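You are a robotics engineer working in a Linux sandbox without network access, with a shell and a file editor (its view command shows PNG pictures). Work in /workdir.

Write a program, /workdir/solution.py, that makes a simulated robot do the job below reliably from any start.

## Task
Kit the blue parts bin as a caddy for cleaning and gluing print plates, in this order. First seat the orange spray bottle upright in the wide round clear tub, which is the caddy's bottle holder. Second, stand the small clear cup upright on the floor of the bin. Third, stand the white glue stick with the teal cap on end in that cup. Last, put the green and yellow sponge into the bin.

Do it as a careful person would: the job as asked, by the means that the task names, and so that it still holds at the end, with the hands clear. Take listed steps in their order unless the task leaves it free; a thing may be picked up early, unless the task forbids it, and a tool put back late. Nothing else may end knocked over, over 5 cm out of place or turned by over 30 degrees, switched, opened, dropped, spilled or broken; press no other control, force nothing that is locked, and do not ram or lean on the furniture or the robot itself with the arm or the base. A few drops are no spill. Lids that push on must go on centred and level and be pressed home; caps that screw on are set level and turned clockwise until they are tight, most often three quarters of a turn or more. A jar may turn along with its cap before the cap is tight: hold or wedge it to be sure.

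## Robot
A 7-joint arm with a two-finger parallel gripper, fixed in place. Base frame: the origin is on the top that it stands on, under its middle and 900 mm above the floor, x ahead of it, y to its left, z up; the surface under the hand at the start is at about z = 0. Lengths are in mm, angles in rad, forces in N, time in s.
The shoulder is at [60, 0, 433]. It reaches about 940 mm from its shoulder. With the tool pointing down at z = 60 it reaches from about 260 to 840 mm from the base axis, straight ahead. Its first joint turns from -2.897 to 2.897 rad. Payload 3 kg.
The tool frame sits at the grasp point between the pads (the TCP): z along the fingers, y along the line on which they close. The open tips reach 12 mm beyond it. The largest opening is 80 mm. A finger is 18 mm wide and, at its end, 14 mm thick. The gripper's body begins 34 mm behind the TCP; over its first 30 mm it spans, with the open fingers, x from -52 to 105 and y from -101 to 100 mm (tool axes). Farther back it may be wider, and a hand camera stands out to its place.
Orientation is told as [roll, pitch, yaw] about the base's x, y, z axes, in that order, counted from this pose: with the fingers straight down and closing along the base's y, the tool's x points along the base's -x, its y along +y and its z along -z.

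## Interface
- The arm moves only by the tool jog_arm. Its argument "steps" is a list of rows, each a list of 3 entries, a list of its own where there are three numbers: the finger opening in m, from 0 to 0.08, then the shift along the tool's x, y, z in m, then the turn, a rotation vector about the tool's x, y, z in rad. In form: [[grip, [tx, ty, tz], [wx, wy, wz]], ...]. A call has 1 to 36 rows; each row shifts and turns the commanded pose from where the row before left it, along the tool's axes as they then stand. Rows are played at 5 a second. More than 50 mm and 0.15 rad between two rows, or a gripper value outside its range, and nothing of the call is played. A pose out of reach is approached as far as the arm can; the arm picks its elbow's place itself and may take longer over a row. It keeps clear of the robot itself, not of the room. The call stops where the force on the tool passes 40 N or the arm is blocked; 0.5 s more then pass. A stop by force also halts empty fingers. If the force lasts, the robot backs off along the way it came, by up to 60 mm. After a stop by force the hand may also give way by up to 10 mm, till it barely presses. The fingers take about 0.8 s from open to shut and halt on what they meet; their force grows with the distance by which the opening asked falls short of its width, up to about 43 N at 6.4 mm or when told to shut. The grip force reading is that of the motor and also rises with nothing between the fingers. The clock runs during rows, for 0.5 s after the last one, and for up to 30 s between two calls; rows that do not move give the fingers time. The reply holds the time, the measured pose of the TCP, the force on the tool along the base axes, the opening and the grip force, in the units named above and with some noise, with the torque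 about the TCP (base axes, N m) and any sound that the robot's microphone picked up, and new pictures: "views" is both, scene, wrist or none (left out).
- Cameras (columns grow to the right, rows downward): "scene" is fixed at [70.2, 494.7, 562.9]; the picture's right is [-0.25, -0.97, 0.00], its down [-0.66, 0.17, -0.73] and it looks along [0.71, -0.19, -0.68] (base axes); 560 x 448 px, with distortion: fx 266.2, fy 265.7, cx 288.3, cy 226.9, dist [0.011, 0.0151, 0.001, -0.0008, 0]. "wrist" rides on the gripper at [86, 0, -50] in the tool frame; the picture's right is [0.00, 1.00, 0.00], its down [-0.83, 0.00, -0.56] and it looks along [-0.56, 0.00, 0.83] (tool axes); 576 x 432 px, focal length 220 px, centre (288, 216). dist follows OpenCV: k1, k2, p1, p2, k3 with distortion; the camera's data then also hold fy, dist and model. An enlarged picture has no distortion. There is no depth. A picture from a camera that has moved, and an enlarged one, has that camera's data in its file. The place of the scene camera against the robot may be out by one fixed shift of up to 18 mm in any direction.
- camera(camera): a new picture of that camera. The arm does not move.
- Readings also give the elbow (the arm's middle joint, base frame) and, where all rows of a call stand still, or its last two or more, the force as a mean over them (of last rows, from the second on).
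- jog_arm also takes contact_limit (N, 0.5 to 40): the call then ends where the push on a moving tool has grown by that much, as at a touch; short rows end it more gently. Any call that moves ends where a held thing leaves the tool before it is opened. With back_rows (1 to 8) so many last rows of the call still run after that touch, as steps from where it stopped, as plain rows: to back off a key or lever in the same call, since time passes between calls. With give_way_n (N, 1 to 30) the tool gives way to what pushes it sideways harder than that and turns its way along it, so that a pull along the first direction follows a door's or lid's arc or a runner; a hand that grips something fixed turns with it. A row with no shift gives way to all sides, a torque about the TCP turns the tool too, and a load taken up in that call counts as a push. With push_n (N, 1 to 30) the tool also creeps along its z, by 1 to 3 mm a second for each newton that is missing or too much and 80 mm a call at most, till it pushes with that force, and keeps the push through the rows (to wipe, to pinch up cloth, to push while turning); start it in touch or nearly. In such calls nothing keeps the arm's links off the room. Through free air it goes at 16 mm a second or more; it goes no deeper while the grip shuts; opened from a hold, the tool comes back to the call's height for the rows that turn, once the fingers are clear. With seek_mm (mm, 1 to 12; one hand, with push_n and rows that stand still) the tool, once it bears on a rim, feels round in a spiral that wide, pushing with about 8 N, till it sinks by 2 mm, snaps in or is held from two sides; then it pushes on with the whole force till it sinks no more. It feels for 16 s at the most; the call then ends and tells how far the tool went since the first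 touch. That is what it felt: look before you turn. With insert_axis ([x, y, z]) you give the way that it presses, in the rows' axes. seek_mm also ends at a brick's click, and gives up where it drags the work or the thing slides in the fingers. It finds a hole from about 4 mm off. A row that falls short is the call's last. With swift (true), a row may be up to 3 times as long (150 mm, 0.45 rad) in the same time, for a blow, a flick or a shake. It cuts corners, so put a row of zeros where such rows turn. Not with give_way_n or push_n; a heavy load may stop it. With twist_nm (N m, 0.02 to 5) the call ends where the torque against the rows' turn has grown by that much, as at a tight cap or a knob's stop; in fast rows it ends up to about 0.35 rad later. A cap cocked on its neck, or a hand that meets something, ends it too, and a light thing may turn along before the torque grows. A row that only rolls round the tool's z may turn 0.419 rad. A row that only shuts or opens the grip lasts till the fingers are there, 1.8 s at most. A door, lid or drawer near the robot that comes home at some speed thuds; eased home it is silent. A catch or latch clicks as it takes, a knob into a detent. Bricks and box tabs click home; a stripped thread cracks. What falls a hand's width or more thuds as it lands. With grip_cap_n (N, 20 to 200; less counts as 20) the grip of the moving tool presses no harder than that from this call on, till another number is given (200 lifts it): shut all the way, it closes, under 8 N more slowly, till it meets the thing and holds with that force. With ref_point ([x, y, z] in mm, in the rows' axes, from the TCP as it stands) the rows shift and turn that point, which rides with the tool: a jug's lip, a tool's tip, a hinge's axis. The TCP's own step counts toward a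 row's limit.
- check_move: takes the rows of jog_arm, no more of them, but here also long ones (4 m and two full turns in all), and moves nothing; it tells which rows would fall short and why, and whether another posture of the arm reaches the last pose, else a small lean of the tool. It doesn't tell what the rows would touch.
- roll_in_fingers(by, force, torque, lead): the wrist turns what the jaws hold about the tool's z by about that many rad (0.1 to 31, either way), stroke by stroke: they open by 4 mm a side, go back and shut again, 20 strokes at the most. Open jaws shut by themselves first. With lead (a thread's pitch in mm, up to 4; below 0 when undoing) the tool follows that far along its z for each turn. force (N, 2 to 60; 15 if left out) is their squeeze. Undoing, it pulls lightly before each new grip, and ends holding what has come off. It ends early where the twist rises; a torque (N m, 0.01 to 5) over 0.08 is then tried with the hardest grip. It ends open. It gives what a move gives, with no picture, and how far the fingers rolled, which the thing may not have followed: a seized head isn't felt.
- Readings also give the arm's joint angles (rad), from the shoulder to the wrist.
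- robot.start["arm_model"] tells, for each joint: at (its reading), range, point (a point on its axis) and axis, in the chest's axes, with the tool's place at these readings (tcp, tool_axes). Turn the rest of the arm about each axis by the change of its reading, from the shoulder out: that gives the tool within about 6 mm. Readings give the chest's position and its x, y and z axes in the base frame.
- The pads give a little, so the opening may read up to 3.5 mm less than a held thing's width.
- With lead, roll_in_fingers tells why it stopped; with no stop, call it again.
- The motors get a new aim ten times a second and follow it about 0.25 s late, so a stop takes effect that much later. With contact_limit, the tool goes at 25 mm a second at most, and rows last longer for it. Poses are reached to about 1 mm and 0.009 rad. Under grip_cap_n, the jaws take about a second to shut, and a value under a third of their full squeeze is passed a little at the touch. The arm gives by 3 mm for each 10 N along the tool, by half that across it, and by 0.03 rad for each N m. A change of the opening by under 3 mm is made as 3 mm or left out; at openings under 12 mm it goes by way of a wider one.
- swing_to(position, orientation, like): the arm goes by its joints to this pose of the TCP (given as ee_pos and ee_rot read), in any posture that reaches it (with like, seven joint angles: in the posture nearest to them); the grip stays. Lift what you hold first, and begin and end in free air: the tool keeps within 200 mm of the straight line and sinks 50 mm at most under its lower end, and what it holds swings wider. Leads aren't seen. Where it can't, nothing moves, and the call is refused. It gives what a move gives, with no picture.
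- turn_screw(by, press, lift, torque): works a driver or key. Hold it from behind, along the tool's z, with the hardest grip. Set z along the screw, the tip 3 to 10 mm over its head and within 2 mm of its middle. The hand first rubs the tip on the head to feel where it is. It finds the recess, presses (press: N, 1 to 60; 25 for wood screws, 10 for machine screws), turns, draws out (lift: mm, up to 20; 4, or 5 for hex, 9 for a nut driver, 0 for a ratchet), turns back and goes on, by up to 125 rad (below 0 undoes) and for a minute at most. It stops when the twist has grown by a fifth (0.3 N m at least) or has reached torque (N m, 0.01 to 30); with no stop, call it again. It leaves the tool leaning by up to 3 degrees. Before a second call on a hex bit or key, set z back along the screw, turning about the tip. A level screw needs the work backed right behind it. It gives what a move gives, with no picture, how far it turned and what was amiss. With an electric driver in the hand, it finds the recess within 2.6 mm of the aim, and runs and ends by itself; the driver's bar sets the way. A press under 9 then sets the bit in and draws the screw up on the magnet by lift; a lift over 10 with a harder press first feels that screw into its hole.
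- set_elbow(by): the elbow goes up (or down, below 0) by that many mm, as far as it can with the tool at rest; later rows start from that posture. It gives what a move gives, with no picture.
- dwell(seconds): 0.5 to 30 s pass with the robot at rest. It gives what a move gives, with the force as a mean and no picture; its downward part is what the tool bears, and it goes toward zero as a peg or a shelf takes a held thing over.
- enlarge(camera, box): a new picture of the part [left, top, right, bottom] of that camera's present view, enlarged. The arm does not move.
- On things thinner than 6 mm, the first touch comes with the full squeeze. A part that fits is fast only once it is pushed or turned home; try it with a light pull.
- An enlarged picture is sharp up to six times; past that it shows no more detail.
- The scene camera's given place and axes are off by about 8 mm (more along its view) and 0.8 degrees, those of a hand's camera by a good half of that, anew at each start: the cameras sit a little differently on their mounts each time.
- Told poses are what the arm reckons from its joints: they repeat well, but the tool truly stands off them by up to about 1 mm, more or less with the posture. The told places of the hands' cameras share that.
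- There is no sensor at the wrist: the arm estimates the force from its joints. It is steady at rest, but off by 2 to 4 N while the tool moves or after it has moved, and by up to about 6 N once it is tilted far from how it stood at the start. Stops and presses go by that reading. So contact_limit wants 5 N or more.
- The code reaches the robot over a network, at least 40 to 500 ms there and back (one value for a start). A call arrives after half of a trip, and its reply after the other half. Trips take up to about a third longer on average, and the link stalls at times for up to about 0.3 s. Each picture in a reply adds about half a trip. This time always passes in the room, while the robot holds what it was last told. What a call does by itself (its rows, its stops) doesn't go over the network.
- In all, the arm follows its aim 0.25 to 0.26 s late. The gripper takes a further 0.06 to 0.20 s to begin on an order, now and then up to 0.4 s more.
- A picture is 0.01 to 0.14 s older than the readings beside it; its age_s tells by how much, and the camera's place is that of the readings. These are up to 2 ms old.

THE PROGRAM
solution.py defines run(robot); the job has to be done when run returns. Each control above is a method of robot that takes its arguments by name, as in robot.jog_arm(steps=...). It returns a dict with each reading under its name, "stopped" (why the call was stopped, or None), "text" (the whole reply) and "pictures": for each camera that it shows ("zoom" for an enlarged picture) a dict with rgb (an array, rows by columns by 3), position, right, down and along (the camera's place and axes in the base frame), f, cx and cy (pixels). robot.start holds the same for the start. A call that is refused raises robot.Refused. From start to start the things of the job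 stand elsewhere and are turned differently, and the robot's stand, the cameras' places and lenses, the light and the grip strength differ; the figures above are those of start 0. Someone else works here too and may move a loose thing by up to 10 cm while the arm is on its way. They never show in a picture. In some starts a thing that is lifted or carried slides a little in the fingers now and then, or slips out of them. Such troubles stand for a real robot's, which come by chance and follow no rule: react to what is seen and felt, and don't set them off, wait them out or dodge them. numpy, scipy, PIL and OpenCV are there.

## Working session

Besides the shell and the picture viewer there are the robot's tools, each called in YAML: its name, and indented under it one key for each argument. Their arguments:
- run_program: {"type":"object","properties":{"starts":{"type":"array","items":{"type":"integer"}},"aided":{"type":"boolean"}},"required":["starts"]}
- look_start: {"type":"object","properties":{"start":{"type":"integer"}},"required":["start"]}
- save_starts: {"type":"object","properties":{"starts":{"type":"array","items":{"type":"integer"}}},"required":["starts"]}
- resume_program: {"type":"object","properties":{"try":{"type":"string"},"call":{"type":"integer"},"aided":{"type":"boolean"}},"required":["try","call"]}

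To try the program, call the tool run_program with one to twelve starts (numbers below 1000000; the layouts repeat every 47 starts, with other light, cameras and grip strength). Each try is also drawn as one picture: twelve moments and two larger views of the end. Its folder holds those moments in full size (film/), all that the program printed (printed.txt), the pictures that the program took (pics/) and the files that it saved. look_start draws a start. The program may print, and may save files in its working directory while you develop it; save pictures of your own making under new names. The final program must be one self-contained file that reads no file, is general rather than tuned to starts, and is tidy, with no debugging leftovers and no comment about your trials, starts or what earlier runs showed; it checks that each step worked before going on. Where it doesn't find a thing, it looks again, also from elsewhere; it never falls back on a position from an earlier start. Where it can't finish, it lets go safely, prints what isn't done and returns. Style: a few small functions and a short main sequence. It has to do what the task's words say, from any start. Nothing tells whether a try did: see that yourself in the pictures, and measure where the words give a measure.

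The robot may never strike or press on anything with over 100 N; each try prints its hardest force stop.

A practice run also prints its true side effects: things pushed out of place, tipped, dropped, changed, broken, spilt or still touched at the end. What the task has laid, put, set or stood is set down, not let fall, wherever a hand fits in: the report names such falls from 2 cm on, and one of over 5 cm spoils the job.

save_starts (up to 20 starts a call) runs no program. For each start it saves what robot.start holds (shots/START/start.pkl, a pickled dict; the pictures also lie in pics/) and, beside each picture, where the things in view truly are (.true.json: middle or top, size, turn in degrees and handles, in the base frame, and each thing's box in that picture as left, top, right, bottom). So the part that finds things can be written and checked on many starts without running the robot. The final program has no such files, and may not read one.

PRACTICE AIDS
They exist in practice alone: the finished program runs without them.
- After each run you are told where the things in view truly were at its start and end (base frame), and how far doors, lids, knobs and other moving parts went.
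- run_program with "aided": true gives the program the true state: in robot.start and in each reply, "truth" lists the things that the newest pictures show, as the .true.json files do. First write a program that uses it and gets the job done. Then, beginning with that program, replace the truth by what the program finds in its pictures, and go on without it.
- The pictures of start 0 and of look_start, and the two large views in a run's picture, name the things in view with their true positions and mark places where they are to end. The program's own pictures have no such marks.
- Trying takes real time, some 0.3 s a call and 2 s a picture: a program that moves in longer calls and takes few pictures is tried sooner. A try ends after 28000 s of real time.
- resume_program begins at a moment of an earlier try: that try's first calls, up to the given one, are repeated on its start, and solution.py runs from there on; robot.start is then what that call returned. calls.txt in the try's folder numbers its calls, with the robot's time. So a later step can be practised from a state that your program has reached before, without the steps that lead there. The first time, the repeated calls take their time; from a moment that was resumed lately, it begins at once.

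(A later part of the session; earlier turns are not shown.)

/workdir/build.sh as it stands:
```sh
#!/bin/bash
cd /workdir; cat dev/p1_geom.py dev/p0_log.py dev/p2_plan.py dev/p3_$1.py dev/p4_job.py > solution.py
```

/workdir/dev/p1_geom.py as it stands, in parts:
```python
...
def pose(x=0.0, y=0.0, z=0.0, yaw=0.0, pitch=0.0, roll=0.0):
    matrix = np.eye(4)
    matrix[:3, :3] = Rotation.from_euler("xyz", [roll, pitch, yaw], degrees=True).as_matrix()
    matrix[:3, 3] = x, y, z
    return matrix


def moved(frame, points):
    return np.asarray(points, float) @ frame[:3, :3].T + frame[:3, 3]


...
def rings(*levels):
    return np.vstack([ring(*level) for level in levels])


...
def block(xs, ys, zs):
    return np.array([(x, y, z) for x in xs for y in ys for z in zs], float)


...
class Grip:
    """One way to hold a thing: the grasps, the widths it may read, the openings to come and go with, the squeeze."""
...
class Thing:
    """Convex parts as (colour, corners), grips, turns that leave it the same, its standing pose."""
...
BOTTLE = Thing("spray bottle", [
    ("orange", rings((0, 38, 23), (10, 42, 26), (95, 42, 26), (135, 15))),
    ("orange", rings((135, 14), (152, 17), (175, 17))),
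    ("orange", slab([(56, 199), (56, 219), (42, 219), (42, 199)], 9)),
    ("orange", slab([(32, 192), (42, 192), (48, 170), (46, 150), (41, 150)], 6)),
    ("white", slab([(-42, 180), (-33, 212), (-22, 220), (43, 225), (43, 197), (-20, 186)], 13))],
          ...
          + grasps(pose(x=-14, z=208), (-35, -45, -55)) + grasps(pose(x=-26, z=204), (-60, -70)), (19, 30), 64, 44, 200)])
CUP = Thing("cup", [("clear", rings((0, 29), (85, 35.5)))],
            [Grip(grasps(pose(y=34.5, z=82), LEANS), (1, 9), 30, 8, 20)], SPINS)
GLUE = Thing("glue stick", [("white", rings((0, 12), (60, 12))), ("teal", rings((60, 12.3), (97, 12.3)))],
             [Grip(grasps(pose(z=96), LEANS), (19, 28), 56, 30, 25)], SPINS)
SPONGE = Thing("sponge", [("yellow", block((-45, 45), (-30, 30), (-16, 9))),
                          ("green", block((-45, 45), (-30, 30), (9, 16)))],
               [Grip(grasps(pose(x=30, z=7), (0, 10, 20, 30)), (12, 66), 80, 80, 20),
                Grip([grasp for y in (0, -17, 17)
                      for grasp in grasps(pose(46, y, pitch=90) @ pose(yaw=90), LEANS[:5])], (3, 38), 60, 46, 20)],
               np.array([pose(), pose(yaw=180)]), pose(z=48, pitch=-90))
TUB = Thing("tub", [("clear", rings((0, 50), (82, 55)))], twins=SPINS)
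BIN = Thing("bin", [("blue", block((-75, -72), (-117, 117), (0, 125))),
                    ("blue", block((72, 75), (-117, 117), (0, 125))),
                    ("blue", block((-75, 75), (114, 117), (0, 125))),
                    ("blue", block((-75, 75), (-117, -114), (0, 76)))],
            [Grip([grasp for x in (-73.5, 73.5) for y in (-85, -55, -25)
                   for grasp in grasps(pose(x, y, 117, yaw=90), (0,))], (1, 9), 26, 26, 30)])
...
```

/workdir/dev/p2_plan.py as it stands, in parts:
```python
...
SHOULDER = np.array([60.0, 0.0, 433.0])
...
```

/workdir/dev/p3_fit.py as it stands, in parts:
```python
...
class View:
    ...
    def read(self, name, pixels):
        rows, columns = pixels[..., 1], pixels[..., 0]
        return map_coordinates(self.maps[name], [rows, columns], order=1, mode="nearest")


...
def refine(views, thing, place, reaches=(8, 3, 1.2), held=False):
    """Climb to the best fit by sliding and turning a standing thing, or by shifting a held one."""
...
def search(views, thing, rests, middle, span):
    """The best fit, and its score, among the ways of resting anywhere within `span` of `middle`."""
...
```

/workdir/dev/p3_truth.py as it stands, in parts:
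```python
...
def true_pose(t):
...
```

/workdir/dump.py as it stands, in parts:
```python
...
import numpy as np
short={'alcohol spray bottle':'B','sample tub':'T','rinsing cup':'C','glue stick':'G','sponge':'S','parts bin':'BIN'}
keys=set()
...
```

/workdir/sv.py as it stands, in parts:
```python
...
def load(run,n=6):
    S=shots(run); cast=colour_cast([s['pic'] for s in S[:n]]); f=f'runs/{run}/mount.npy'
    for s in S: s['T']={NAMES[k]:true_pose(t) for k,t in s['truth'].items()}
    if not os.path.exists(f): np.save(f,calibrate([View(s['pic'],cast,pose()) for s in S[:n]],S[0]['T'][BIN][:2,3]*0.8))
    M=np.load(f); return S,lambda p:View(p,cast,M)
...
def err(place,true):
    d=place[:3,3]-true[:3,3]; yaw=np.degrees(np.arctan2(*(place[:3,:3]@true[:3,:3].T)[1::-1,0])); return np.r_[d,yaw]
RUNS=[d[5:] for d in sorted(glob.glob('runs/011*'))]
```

```bash
cd /workdir && cat dev/p3_fit.py; cat sv.py ld.py t1.py mont.py
```

```text
# ---------------------------------------------------------------- seeing

# log(red / green), log(blue / green); the last two only keep other things out of the rest
COLOURS = {"wood": (0.36, -0.69), "orange": (0.76, -1.25), "blue": (-0.38, 0.54), "white": (0.07, -0.14),
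           "teal": (-0.58, -0.14), "green": (-0.33, -0.54), "yellow": (0.14, -0.9),
           "red": (1.4, 0.0), "bright green": (-1.15, -0.8)}
COMPASS = np.float32(ring(0, 1, count=32)[:, :2].T)


def chromaticity(rgb):
    logs = np.log(cv2.GaussianBlur(np.float32(rgb), (0, 0), 0.6) + 4)
    return logs, logs[..., [0, 2]] - logs[..., 1:2]


def colour_cast(pictures):
    """How far the bench's wood lies off its usual colour under this light and camera."""
    offsets = np.vstack([chromaticity(picture["rgb"])[1].reshape(-1, 2) for picture in pictures]) - COLOURS["wood"]
    return np.median(offsets[(abs(offsets) < (0.15, 0.3)).all(1)], axis=0)


class View:
    """A picture of the hand's camera, as one map for each colour."""

    def __init__(self, picture, cast, mount):
        self.told = np.eye(4)
        self.told[:3] = np.c_[picture["right"], picture["down"], picture["along"], picture["position"]]
        self.mount = mount
        self.focus, self.centre = picture["f"], np.float32([picture["cx"] - 0.5, picture["cy"] - 0.5])
        logs, chroma = chromaticity(picture["rgb"])
        self.size = np.array(logs.shape[1::-1])
        offsets = np.float32([chroma - cast - colour for colour in COLOURS.values()])
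        likeness = np.exp(-np.linalg.norm(offsets, axis=-1) / 0.04) + 1e-20
        self.maps = dict(zip(COLOURS, likeness / likeness.sum(0)))
        self.maps["white"] *= ((logs[..., 1] - 4.0) / 0.5).clip(0, 1)
        self.maps["green"] *= (logs[..., 1] - 2.4).clip(0, 1)
        self.maps["bare"] = np.float32((np.linalg.norm(offsets[0] / (0.11, 0.26), axis=-1) < 1) & (logs[..., 0] > 3.8))
        self.maps["grain"] = logs[..., 1]
        self.maps["clear"] = -abs(logs[..., 0] - 4.1) - abs(logs[..., 2] - logs[..., 0])   # it dulls what is behind

    def project(self, points):
        """Pixels and depths of points; those behind the camera land outside the picture."""
        local = np.float32(moved(np.linalg.inv(self.told @ self.mount), points))
        depth = local[..., 2:].clip(min=5)
        return local[..., :2] / depth * self.focus + self.centre + 1e4 * (depth == 5), depth

    def shows(self, pixels):
        return ((pixels > 0) & (pixels < self.size - 1)).all(-1)

    def read(self, name, pixels):
        rows, columns = pixels[..., 1], pixels[..., 0]
        return map_coordinates(self.maps[name], [rows, columns], order=1, mode="nearest")


def silhouettes(pixels, count):
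    """Points, outward normals and spacing along the convex outline of each set of pixels."""
    corners = np.take_along_axis(pixels, (pixels @ COMPASS).argmax(1)[..., None], 1)
    sides = np.roll(corners, -1, 1) - corners
    lengths = np.linalg.norm(sides, axis=2)
    ends = lengths.cumsum(1)
    at = (np.arange(count) + 0.5) / count * ends[:, -1:]
    side = np.arange(len(pixels))[:, None], (at[..., None] > ends[:, None]).sum(2)
    along = unit(sides[side])
    points = corners[side] + along * (at - ends[side] + lengths[side])[..., None]
    return points, along[..., ::-1] * (1, -1), ends[:, -1:] / count


def fit_score(views, thing, poses, reach, count=60):
    """For each pose, the share of the thing's outlines along which its colour ends, give or take `reach`."""
    found, expected = np.zeros(len(poses)), np.zeros(len(poses))
    for view in views:
        for colour, corners in thing.parts:
            pixels, depth = view.project(corners @ poses[:, :3, :3].transpose(0, 2, 1) + poses[:, None, :3, 3])
            scale = view.focus / depth.mean(1)
            points, normals, spacing = silhouettes(pixels, count)
            offsets = np.array([0.35, 1])[:, None, None, None] * normals * (reach * scale[..., None] + 0.5)
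            step = view.read(colour, points - offsets) - view.read(colour, points + offsets)
            if colour == "clear":
                step = np.tanh(step / 0.1) * np.exp(-(step / 1.3) ** 2)
            weight = spacing / scale * view.shows(points)
            found += (step.mean(0) * weight).sum(1)
            expected += weight.sum(1) + 0.1 * (spacing / scale * count)[:, 0] * (depth.min(1)[:, 0] > 5)
    return found / (expected + 1)


def refine(views, thing, place, reaches=(8, 3, 1.2), held=False):
    """Climb to the best fit by sliding and turning a standing thing, or by shifting a held one."""
    arm = np.ptp(thing.corners[:, :2]) / 2
    for reach in reaches:
        for stride in (reach / 2, reach / 5):
            changes = stride * block((0, -1, 1), (0, -1, 1), (0, -1, 1))
            shifts = np.array([pose(*change) if held else pose(*change[:2], yaw=57 * change[2] / arm)
                               for change in changes])
            for _ in range(8):
                middle = pose(*place[:3, 3])
                trials = middle @ shifts @ np.linalg.inv(middle) @ place
                scores = fit_score(views, thing, trials, reach)
                if scores.max() < scores[0] + 1e-4:
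                    break
                place = trials[scores.argmax()]
    return place, fit_score(views, thing, place[None], 2.5)[0]


def cue(view, colour, points):
    """How much each point looks like that colour; for clear things, how much duller than around it."""
    pixels = view.project(points)[0]
    value = view.read(colour, pixels)
    if colour == "clear":
        around = [view.read(colour, view.project(points + offset)[0]) for offset in ring(0, 62, count=8)]
        step = value - np.median(around, axis=0)
        value = np.tanh(step / 0.2) * np.exp(-(step / 1.3) ** 2)
    return np.where(view.shows(pixels), value, 0.3)


def search(views, thing, rests, middle, span):
    """The best fit, and its score, among the ways of resting anywhere within `span` of `middle`."""
    line_up = np.arange(-span, span + 1, 7)
    cells = block(middle[0] + line_up, middle[1] + line_up, (0,))
    colour, corners = thing.parts[0]
    fits = []
    for rest in rests:
        heart = moved(rest, corners).mean(0)
        cues = np.mean([cue(view, colour, cells + (0, 0, heart[2])) for view in views], axis=0)
        likely = cells[np.argsort(-cues)[:max(min((cues > 0.35).sum(), 500), 20)]]
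        spins = SPINS[:1] if len(thing.twins) > 2 and rest[2, 2] > 0.9 else SPINS
        poses = np.tile(spins @ pose(*-heart[:2]) @ rest, (len(likely), 1, 1))
        poses[:, :3, 3] += likely.repeat(len(spins), axis=0)
        scores = fit_score(views, thing, poses, 9, 20)
        for _ in range(3):
            best = poses[scores.argmax()]
            fits.append(refine(views, thing, best, (8, 3)))
            scores[(abs(poses - best)[:, :3] < (0.5, 0.5, 0.5, 30)).all((1, 2))] = -1
    fits.sort(key=lambda fit: -fit[1])
    log("      search", thing.name, [(f[0][:3, 3].round().tolist(), round(f[1], 2)) for f in fits[:4]])
    return fits[0]


def calibrate(views, middle):
    """The camera's true seat on the hand: that with which all views agree on the bench's grain."""
    line_up = np.arange(-450, 450, 3)
    bench = block(middle[0] + line_up, middle[1] + line_up, (0,)).reshape(len(line_up), -1, 3)

    def plan_views(name, seat):
        for view in views:
            view.mount = pose(*seat[:3], *seat[3:] / 6)
        return np.array([cv2.remap(view.maps[name], view.project(bench)[0], None, cv2.INTER_LINEAR) for view in views])

    def mismatch(seat):
        def smooth(image, mask, width):
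            return cv2.GaussianBlur(image * mask, (0, 0), width) / (cv2.GaussianBlur(mask, (0, 0), width) + 1e-6)
        grain = masks * [smooth(image, mask, blur) - smooth(image, mask, 2 * blur)
                         for image, mask in zip(plan_views("grain", seat), masks)]
        return (grain - grain.sum(0) / masks.sum(0).clip(min=1))[masks > 0]

    seat = np.zeros(6)
    for blur in (2.5, 1.2, 0.7):
        masks = np.float32([cv2.erode(bare, np.ones((7, 7))) > 0.99 for bare in plan_views("bare", seat)])
        masks *= masks.sum(0) > 1
        for _ in range(5):
            error = mismatch(seat)
            slopes = np.array([mismatch(seat + nudge) - mismatch(seat - nudge) for nudge in np.eye(6) / 2])
            weighted = slopes / (1 + (error / (3 * np.median(abs(error)))) ** 2)
            seat -= 1.4 * np.linalg.solve(weighted @ slopes.T + 1e-4 * np.eye(6), weighted @ error)
    log("mount", seat.round(2))
    return pose(*seat[:3], *seat[3:] / 6)


# offline harness
from ld import *; from mont import mont
import glob,time,sys,os
exec(''.join(open(f'dev/{n}.py').read() for n in ('p1_geom','p0_log','p2_plan','p3_fit')))
exec(open('dev/p3_truth.py').read().split('def pack')[0])
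def log(*a): 
    if os.environ.get('V'): print(*a)
def load(run,n=6):
    S=shots(run); cast=colour_cast([s['pic'] for s in S[:n]]); f=f'runs/{run}/mount.npy'
    for s in S: s['T']={NAMES[k]:true_pose(t) for k,t in s['truth'].items()}
    if not os.path.exists(f): np.save(f,calibrate([View(s['pic'],cast,pose()) for s in S[:n]],S[0]['T'][BIN][:2,3]*0.8))
    M=np.load(f); return S,lambda p:View(p,cast,M)
def draw(pic,view,thing,place,k=1,im=None,col=(0,255,255)):
    if im is None: im=cv2.resize(pic['rgb'][...,::-1],None,fx=k,fy=k,interpolation=cv2.INTER_CUBIC)
    for c,corners in thing.parts:
        px=(view.project(moved(place,corners))[0]+.5)*k-.5
        cv2.polylines(im,[cv2.convexHull(np.int32(px*16))],True,col,1,cv2.LINE_AA,4)
    return im
def err(place,true):
    d=place[:3,3]-true[:3,3]; yaw=np.degrees(np.arctan2(*(place[:3,:3]@true[:3,:3].T)[1::-1,0])); return np.r_[d,yaw]
RUNS=[d[5:] for d in sorted(glob.glob('runs/011*'))]
import pickle,cv2,numpy as np
def unpack(p):
    if p is None: return None
    p=dict(p); p['rgb']=cv2.imdecode(p.pop('png'),1); return p
def shots(run):
    S=pickle.load(open(f'runs/{run}/shots.pkl','rb'))
    for s in S: s['pic']=unpack(s['pic']); s['zoom']=unpack(s.get('zoom'))
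    return S
from sv import *
for r in RUNS: t=time.time(); S,V=load(r); print(r,round(time.time()-t),end=' ')
S,V=load('011_start22'); ims=[]
for s in S:
    if s['tag']=='bin':
        v=V(s['zoom']); im=draw(s['zoom'],v,BIN,s['T'][BIN],1.15); ims.append(draw(s['zoom'],v,TUB,s['T'][TUB],1.15,im))
for s in S:
    for th in (BOTTLE,CUP,GLUE,SPONGE):
        if s['tag']=='hover '+th.name: ims.append(draw(s['zoom'],V(s['zoom']),th,s['T'][th],1.15))
s=[s for s in S if s['tag']=='end bin'][0]; ims.append(draw(s['zoom'],V(s['zoom']),BOTTLE,s['T'][BOTTLE],1.15))
mont(ims,3,'v.png')
import sys,cv2,numpy as np
def mont(ims,cols,out,scale=1,labels=None):
    h=max(i.shape[0] for i in ims);w=max(i.shape[1] for i in ims)
    rows=(len(ims)+cols-1)//cols
    M=np.zeros((rows*h,cols*w,3),np.uint8)
    for k,i in enumerate(ims):
        i=i.copy()
        if labels: cv2.putText(i,str(labels[k]),(4,18),0,0.6,(0,255,255),2)
        M[k//cols*h:k//cols*h+i.shape[0],k%cols*w:k%cols*w+i.shape[1]]=i
    if scale!=1: M=cv2.resize(M,None,fx=scale,fy=scale,interpolation=cv2.INTER_AREA if scale<1 else cv2.INTER_CUBIC)
    cv2.imwrite(out,M)
if __name__=='__main__':
    out,cols,scale=sys.argv[1],int(sys.argv[2]),float(sys.argv[3])
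    mont([cv2.imread(p) for p in sys.argv[4:]],cols,out,scale,[p.replace('/pics','')[-22:] for p in sys.argv[4:]])
```

```bash
cd /workdir && python3 - <<'E'
s=open('dev/p3_fit.py').read()
s=s.replace("return local[..., :2] / depth * self.focus + self.centre + 1e4 * (depth == 5), depth","return np.float32(local[..., :2] / depth * self.focus + self.centre + 1e4 * (depth == 5)), depth")
open('dev/p3_fit.py','w').write(s)
E
V=1 python3 t1.py
```

```text
mount [ 1.02 -0.74 -2.86  0.36 -1.18 -0.59]
011_start10 6 mount [-0.67 -3.24 -0.37  0.82  1.31  2.6 ]
011_start14 6 mount [ 0.54  1.02 -1.24  0.9  -1.61 -2.6 ]
011_start21 6 mount [ 5.59 -4.08 -7.68 -1.69 -0.61  1.69]
011_start22 6 mount [-1.97  1.78 -0.94 -1.78  0.19  0.45]
011_start24 6 mount [ 4.56 -1.92  7.5   0.89 -0.62 -1.1 ]
011_start27 6 mount [-0.87  3.31 -1.53 -4.9   0.4  -3.04]
011_start30 6 mount [-1.75  0.86 -3.42 -2.12 -1.8   0.05]
011_start35 6 mount [ 4.74 -2.66  5.24 -0.13  0.37 -0.07]
011_start38 6 mount [-1.67 -6.42 -7.57  4.    0.1   0.81]
011_start42 6 mount [-3.84 -0.1   1.29  0.15  0.97  0.73]
011_start45 6 mount [ 1.1   1.54  1.81 -0.36 -1.19 -2.88]
011_start6 5 
```

View /workdir/v.png

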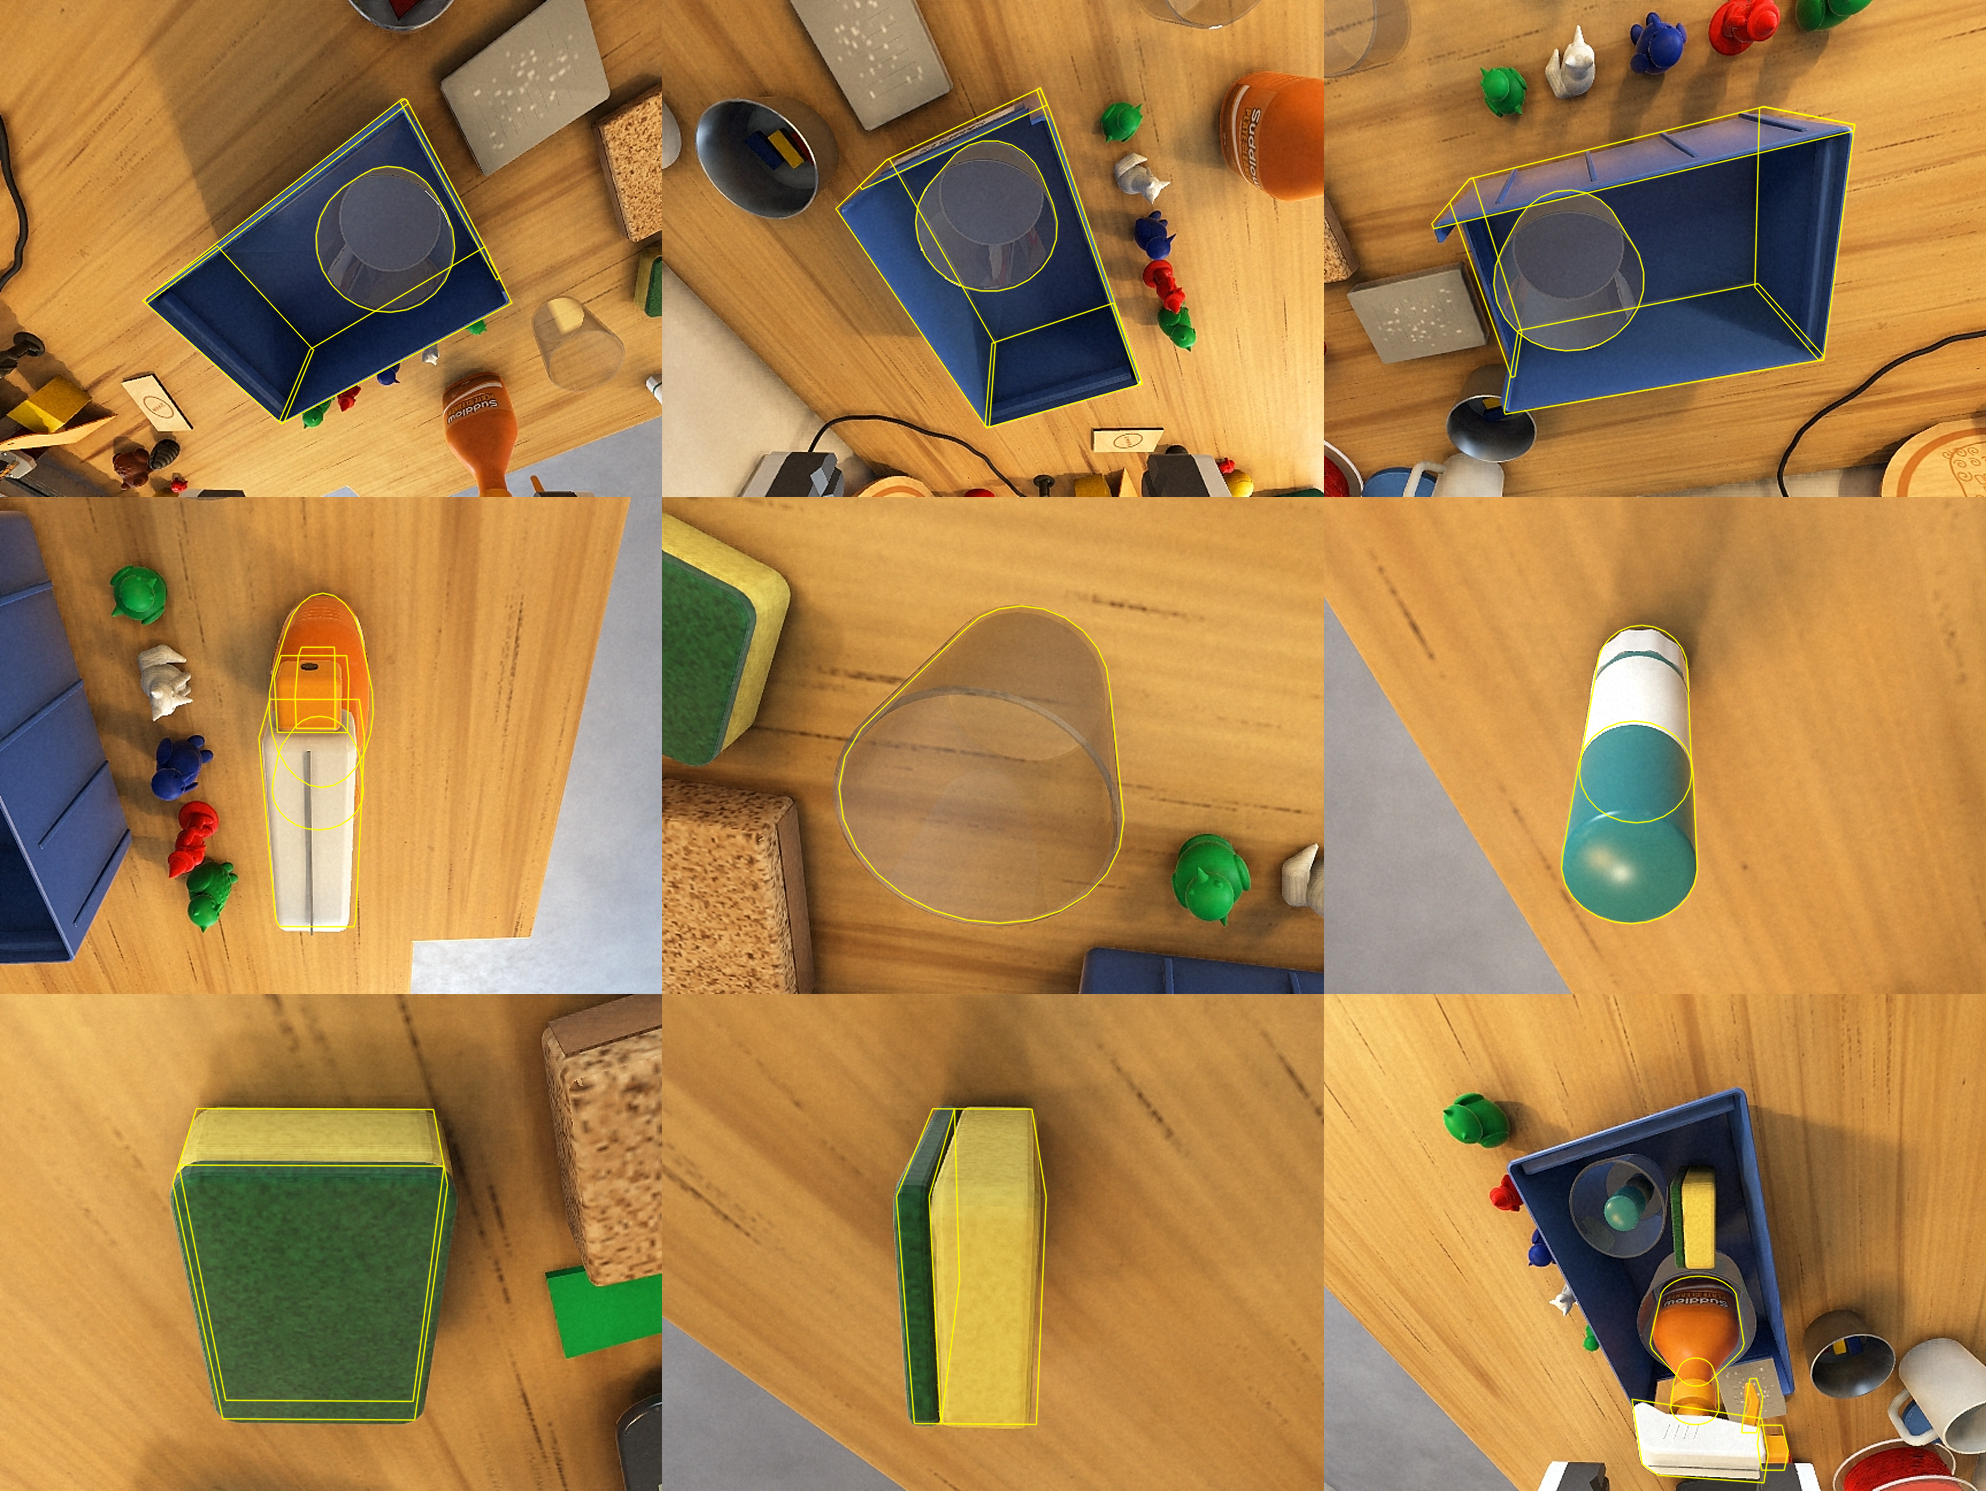

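```bash
cd /workdir && python3 - <<'E'
s=open('dev/p1_geom.py').read()
a=s.index('BIN = Thing("bin"'); b=s.index('            [Grip([grasp for x in (-73.5')
s=s[:a]+'''BIN = Thing("bin", [("blue", block((-75, 75), (-117.5, 117.5), (0, 125))),
                    (None, block((-72, 72), (-114, 114), (0, 125)))],
'''+s[b:]
s=s.replace('rings((0, 29), (85, 35.5))','rings((0, 29.5), (85, 36))')
open('dev/p1_geom.py','w').write(s)
s=open('dev/p3_fit.py').read()
s=s.replace("        for colour, corners in thing.parts:\n            pixels","        for colour, corners in (part for part in thing.parts if part[0]):\n            pixels")
open('dev/p3_fit.py','w').write(s)
E
cat > t2.py <<'E'
from sv import *
np.set_printoptions(suppress=True,precision=1,linewidth=200)
for r in RUNS:
    S,V=load(r); vs=[V(s['pic']) for s in S[:6]]; zs=[V(s['zoom']) for s in S[3:6]]; T=S[5]['T']; out=[]
    t=time.time(); p,sc=refine(zs,BIN,pose(5,-6,yaw=0)@T[BIN]@pose(yaw=3)); out.append(f"bin {err(p,T[BIN])[[0,1,3]]} {sc:.2f}")
    p,sc=search(zs,TUB,[pose(z=4)],T[BIN][:2,3],90); out.append(f"tub {err(p,T[TUB])[:2]} {sc:.2f}")
    for th in (BOTTLE,CUP,GLUE,SPONGE):
        t=time.time(); p,sc=search(vs,th,[pose(z=16) if th is SPONGE else pose()],T[BIN][:2,3]*0.7,560); e=err(p,T[th]); out.append(f"{th.name[:5]} {e[:2] if th in (CUP,GLUE) else e[[0,1,3]]} {sc:.2f} {time.time()-t:.0f}s")
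    print(r[9:],' | '.join(out))
E
python3 t2.py
```

```text
10 bin [-3.1 -0.8  0.5] 0.45 | tub [-0.5  0.2] 0.59 | spray [-0.4 -1.9  2.6] 0.21 4s | cup [-1.8  0.9] 0.63 0s | glue  [330.   76.3] 0.16 0s | spong [ 0.1 -0.6 -0.4] 0.31 0s
14 bin [-1.2 -1.8  0.1] 0.51 | tub [-0.9 -2. ] 0.54 | spray [  1.9  -6.4 167.6] 0.15 2s | cup [ 1.6 -1. ] 0.67 0s | glue  [ 358.1 -199.5] 0.18 0s | spong [-0.  -1.7 -1. ] 0.35 0s
21 bin [ 0.  -0.   0.2] 0.50 | tub [ 0.5 -0.6] 0.60 | spray [-1.1  1.3  1.7] 0.18 3s | cup [-344.1 -407.4] 0.41 0s | glue  [ 255.4 -423.4] 0.14 0s | spong [   2.3   -0.8 -178.6] 0.29 0s
22 bin [-1.2 -0.5  0.4] 0.48 | tub [ 1.1 -0.5] 0.56 | spray [1.2 1.1 0.1] 0.23 4s | cup [0.  0.3] 0.73 0s | glue  [ 439.6 -405.6] 0.16 0s | spong [-0.  -0.5 -0.3] 0.30 0s
24 bin [-1.9  0.1  0.3] 0.45 | tub [-1.3 -1.3] 0.54 | spray [-2.7  1.1  6.4] 0.16 4s | cup [-574.5 -136.4] 0.37 0s | glue  [-210.3 -570.8] 0.13 0s | spong [-1.1 -2.8 -0.5] 0.36 1s
27 bin [-1.6 -0.5  0.3] 0.39 | tub [ 0.1 -0.6] 0.53 | spray [ 2.2 -0.9  1.8] 0.18 5s | cup [1.1 0.9] 0.68 0s | glue  [385.1 233.2] 0.14 0s | spong [ 2.7 -0.9 -0.6] 0.28 1s
30 bin [-1.5 -1.1  0.2] 0.38 | tub [ 2.  -1.4] 0.37 | spray [-1.9 -0.9 -0.8] 0.15 3s | cup [2.1 1.5] 0.59 0s | glue  [428.6 310.3] 0.13 0s | spong [   1.5   -0.5 -179.7] 0.29 1s
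35 bin [-0.9 -1.1  0.2] 0.43 | tub [-0.5 -0.4] 0.44 | spray [ 1.4 -3.2 -0.1] 0.25 4s | cup [ 3.4 -3.3] 0.54 0s | glue  [317.4 227. ] 0.15 0s | spong [ 1.7 -1.4 -0.3] 0.29 1s
38 bin [-1.5 -1.6  0.6] 0.47 | tub [-1.3 -2.7] 0.41 | spray [ 0.3 -1.8 -9.9] 0.13 2s | cup [-0.6 -1.6] 0.69 0s | glue  [ 0.4 -2. ] 0.37 0s | spong [-0.5 -3.3  0.5] 0.32 1s
42 bin [-3.3 -1.3  0. ] 0.37 | tub [-1.6 -1.5] 0.58 | spray [-2.  -2.2  1.5] 0.18 5s | cup [  72.9 -597.9] 0.37 0s | glue  [0.9 2. ] 0.37 0s | spong [ 1.  -0.8 -0.7] 0.35 1s
45 bin [ 0.2 -0.9  0.2] 0.43 | tub [ 1.1 -0.5] 0.52 | spray [ 0.3 -1.  -9. ] 0.21 5s | cup [2.4 2. ] 0.72 0s | glue  [117.2  99.2] 0.16 0s | spong [  3.6  -0.7 177.7] 0.22 1s
6 bin [-2.5  2.4  0.6] 0.47 | tub [-1.4  2.6] 0.60 | spray [ 1.   0.9 -0.2] 0.15 3s | cup [-0.2  3. ] 0.53 0s | glue  [0.  1.6] 0.45 0s | spong [0.  1.  0.4] 0.32 0s
```

```bash
cd /workdir && cat dump.py | head -30; cat > t3.py <<'E'
from sv import *
import json
np.set_printoptions(suppress=True,precision=0,linewidth=200)
im=np.full((1300,1000,3),255,np.uint8)
P=lambda p:(int(p[0]+600),int(400-p[1]))
for k in range(47):
    T={}
    for f in glob.glob(f'shots/{k}/pics/*.true.json'):
        d=json.load(open(f)); d=d if isinstance(d,list) else d.get('things',d)
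        for t in d: T[t['name']]=t
    if 'parts bin' not in T: print(k,'no bin'); continue
    B=true_pose(T['parts bin']); I=np.linalg.inv(B)
    for n,t in T.items():
        p=moved(I,t['centre'])
        col={'alcohol spray bottle':(0,128,255),'rinsing cup':(128,128,128),'glue stick':(160,160,0),'sponge':(0,200,0)}.get(n)
        if col: cv2.circle(im,P(p),6,col,-1)
        elif k==0 or 1: cv2.circle(im,P(p),2,(0,0,200),-1)
    cv2.circle(im,P(moved(I,SHOULDER)),8,(0,0,0),1)
cv2.rectangle(im,P((-75,117)),P((75,-117)),(255,0,0),2)
for v in range(-600,500,100): cv2.putText(im,str(v),P((v,380)),0,.4,(0,0,0)); 
for v in range(-800,400,100): cv2.putText(im,str(v),P((-590,v)),0,.4,(0,0,0))
cv2.imwrite('v.png',im)
E
python3 t3.py
```

```text
import json,pickle,sys,glob,os
import numpy as np
short={'alcohol spray bottle':'B','sample tub':'T','rinsing cup':'C','glue stick':'G','sponge':'S','parts bin':'BIN'}
keys=set()
for s in sorted(int(os.path.basename(p)) for p in glob.glob('shots/*')):
    st=pickle.load(open(f'shots/{s}/start.pkl','rb'))
    T={}
    for c in ('scene','wrist'):
        for t in json.load(open(f'shots/{s}/pics/000_{c}.true.json'))['things']:
            if 'centre' in t: T[t['name']]=t
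            else: keys.add(json.dumps(t)[:200])
    o=f"{s} ee{[int(v) for v in st['ee_pos']]} "
    for n,k in short.items():
        t=T.get(n)
        if t: o+=f" {k}({t['centre'][0]:.0f},{t['centre'][1]:.0f}"+(f"|{t['yaw']:.0f}" if k in('B','BIN') else '')+(f" tilt{t['tilt']}" if t.get('tilt') else '')+')'
        else: o+=f' {k}?'
    if 'sample tub' in T and 'parts bin' in T:
        b=T['parts bin'];a=np.radians(b['yaw']);d=np.array(T['sample tub']['centre'][:2])-b['centre'][:2]
        o+=f" rel({d@[np.cos(a),np.sin(a)]:.0f},{d@[-np.sin(a),np.cos(a)]:.0f})"
    print(o,[n.split()[0] for n in T if n not in short and 'trigger' not in n])
for k in list(keys)[:10]: print(k)Traceback (most recent call last):
  File "/workdir/t3.py", line 14, in <module>
    p=moved(I,t['centre'])
              ~^^^^^^^^^^
KeyError: 'centre'
```

View /workdir/v.png

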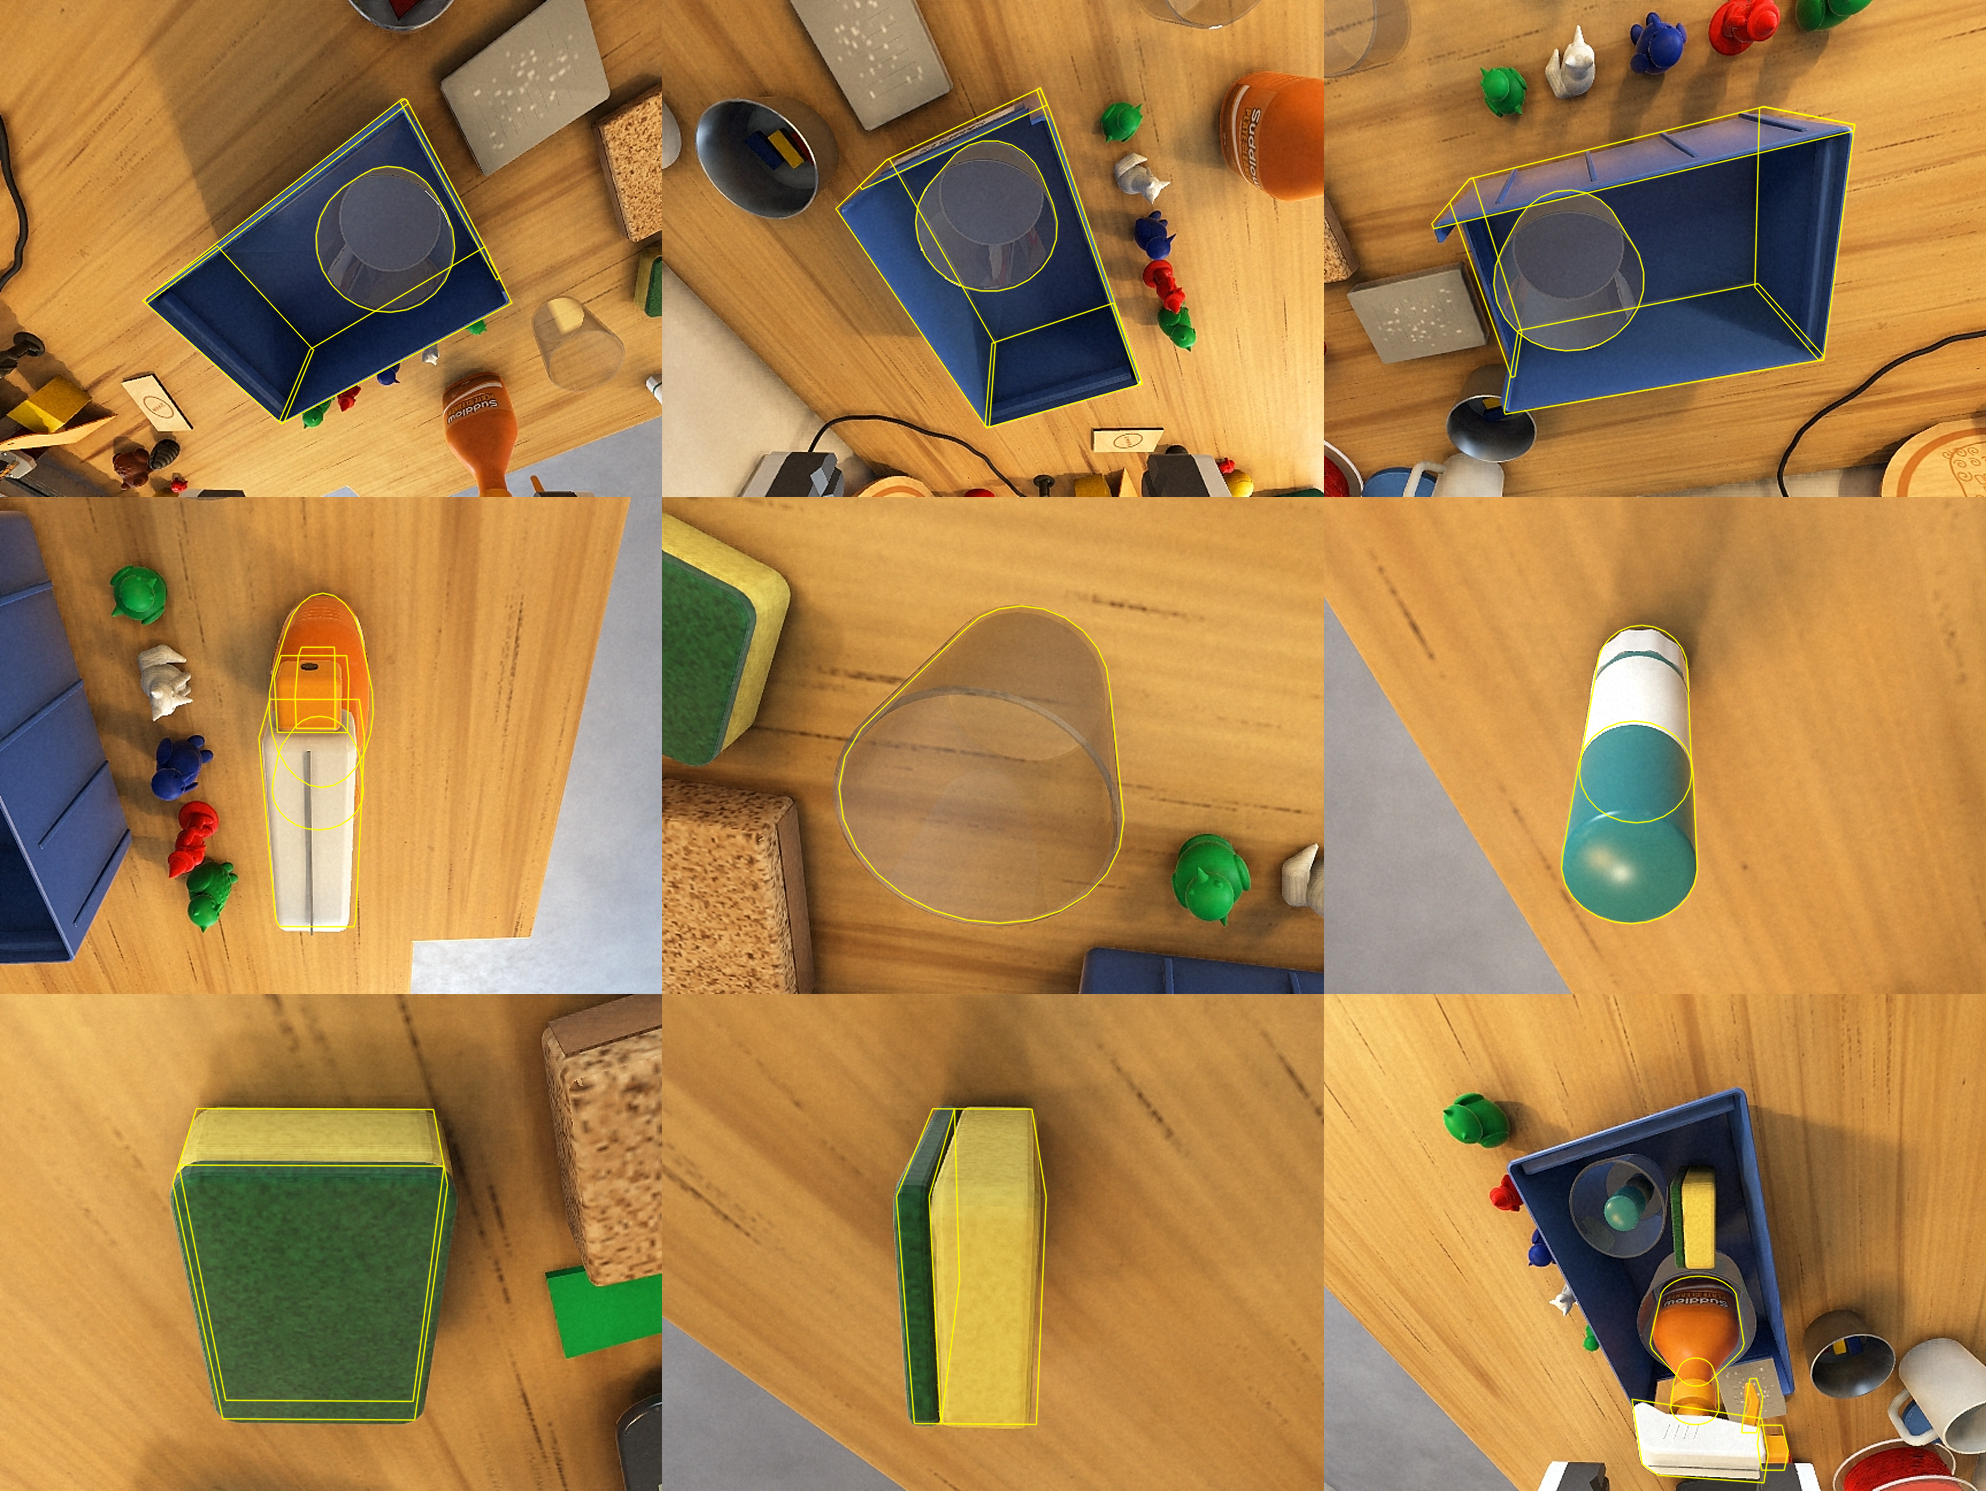

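```bash
cd /workdir && sed -i "s/for t in d: T\[t\['name'\]\]=t/for t in d:\n            if 'centre' in t: T[t['name']]=t/" t3.py && python3 t3.py && echo ok
```

```text
ok
```

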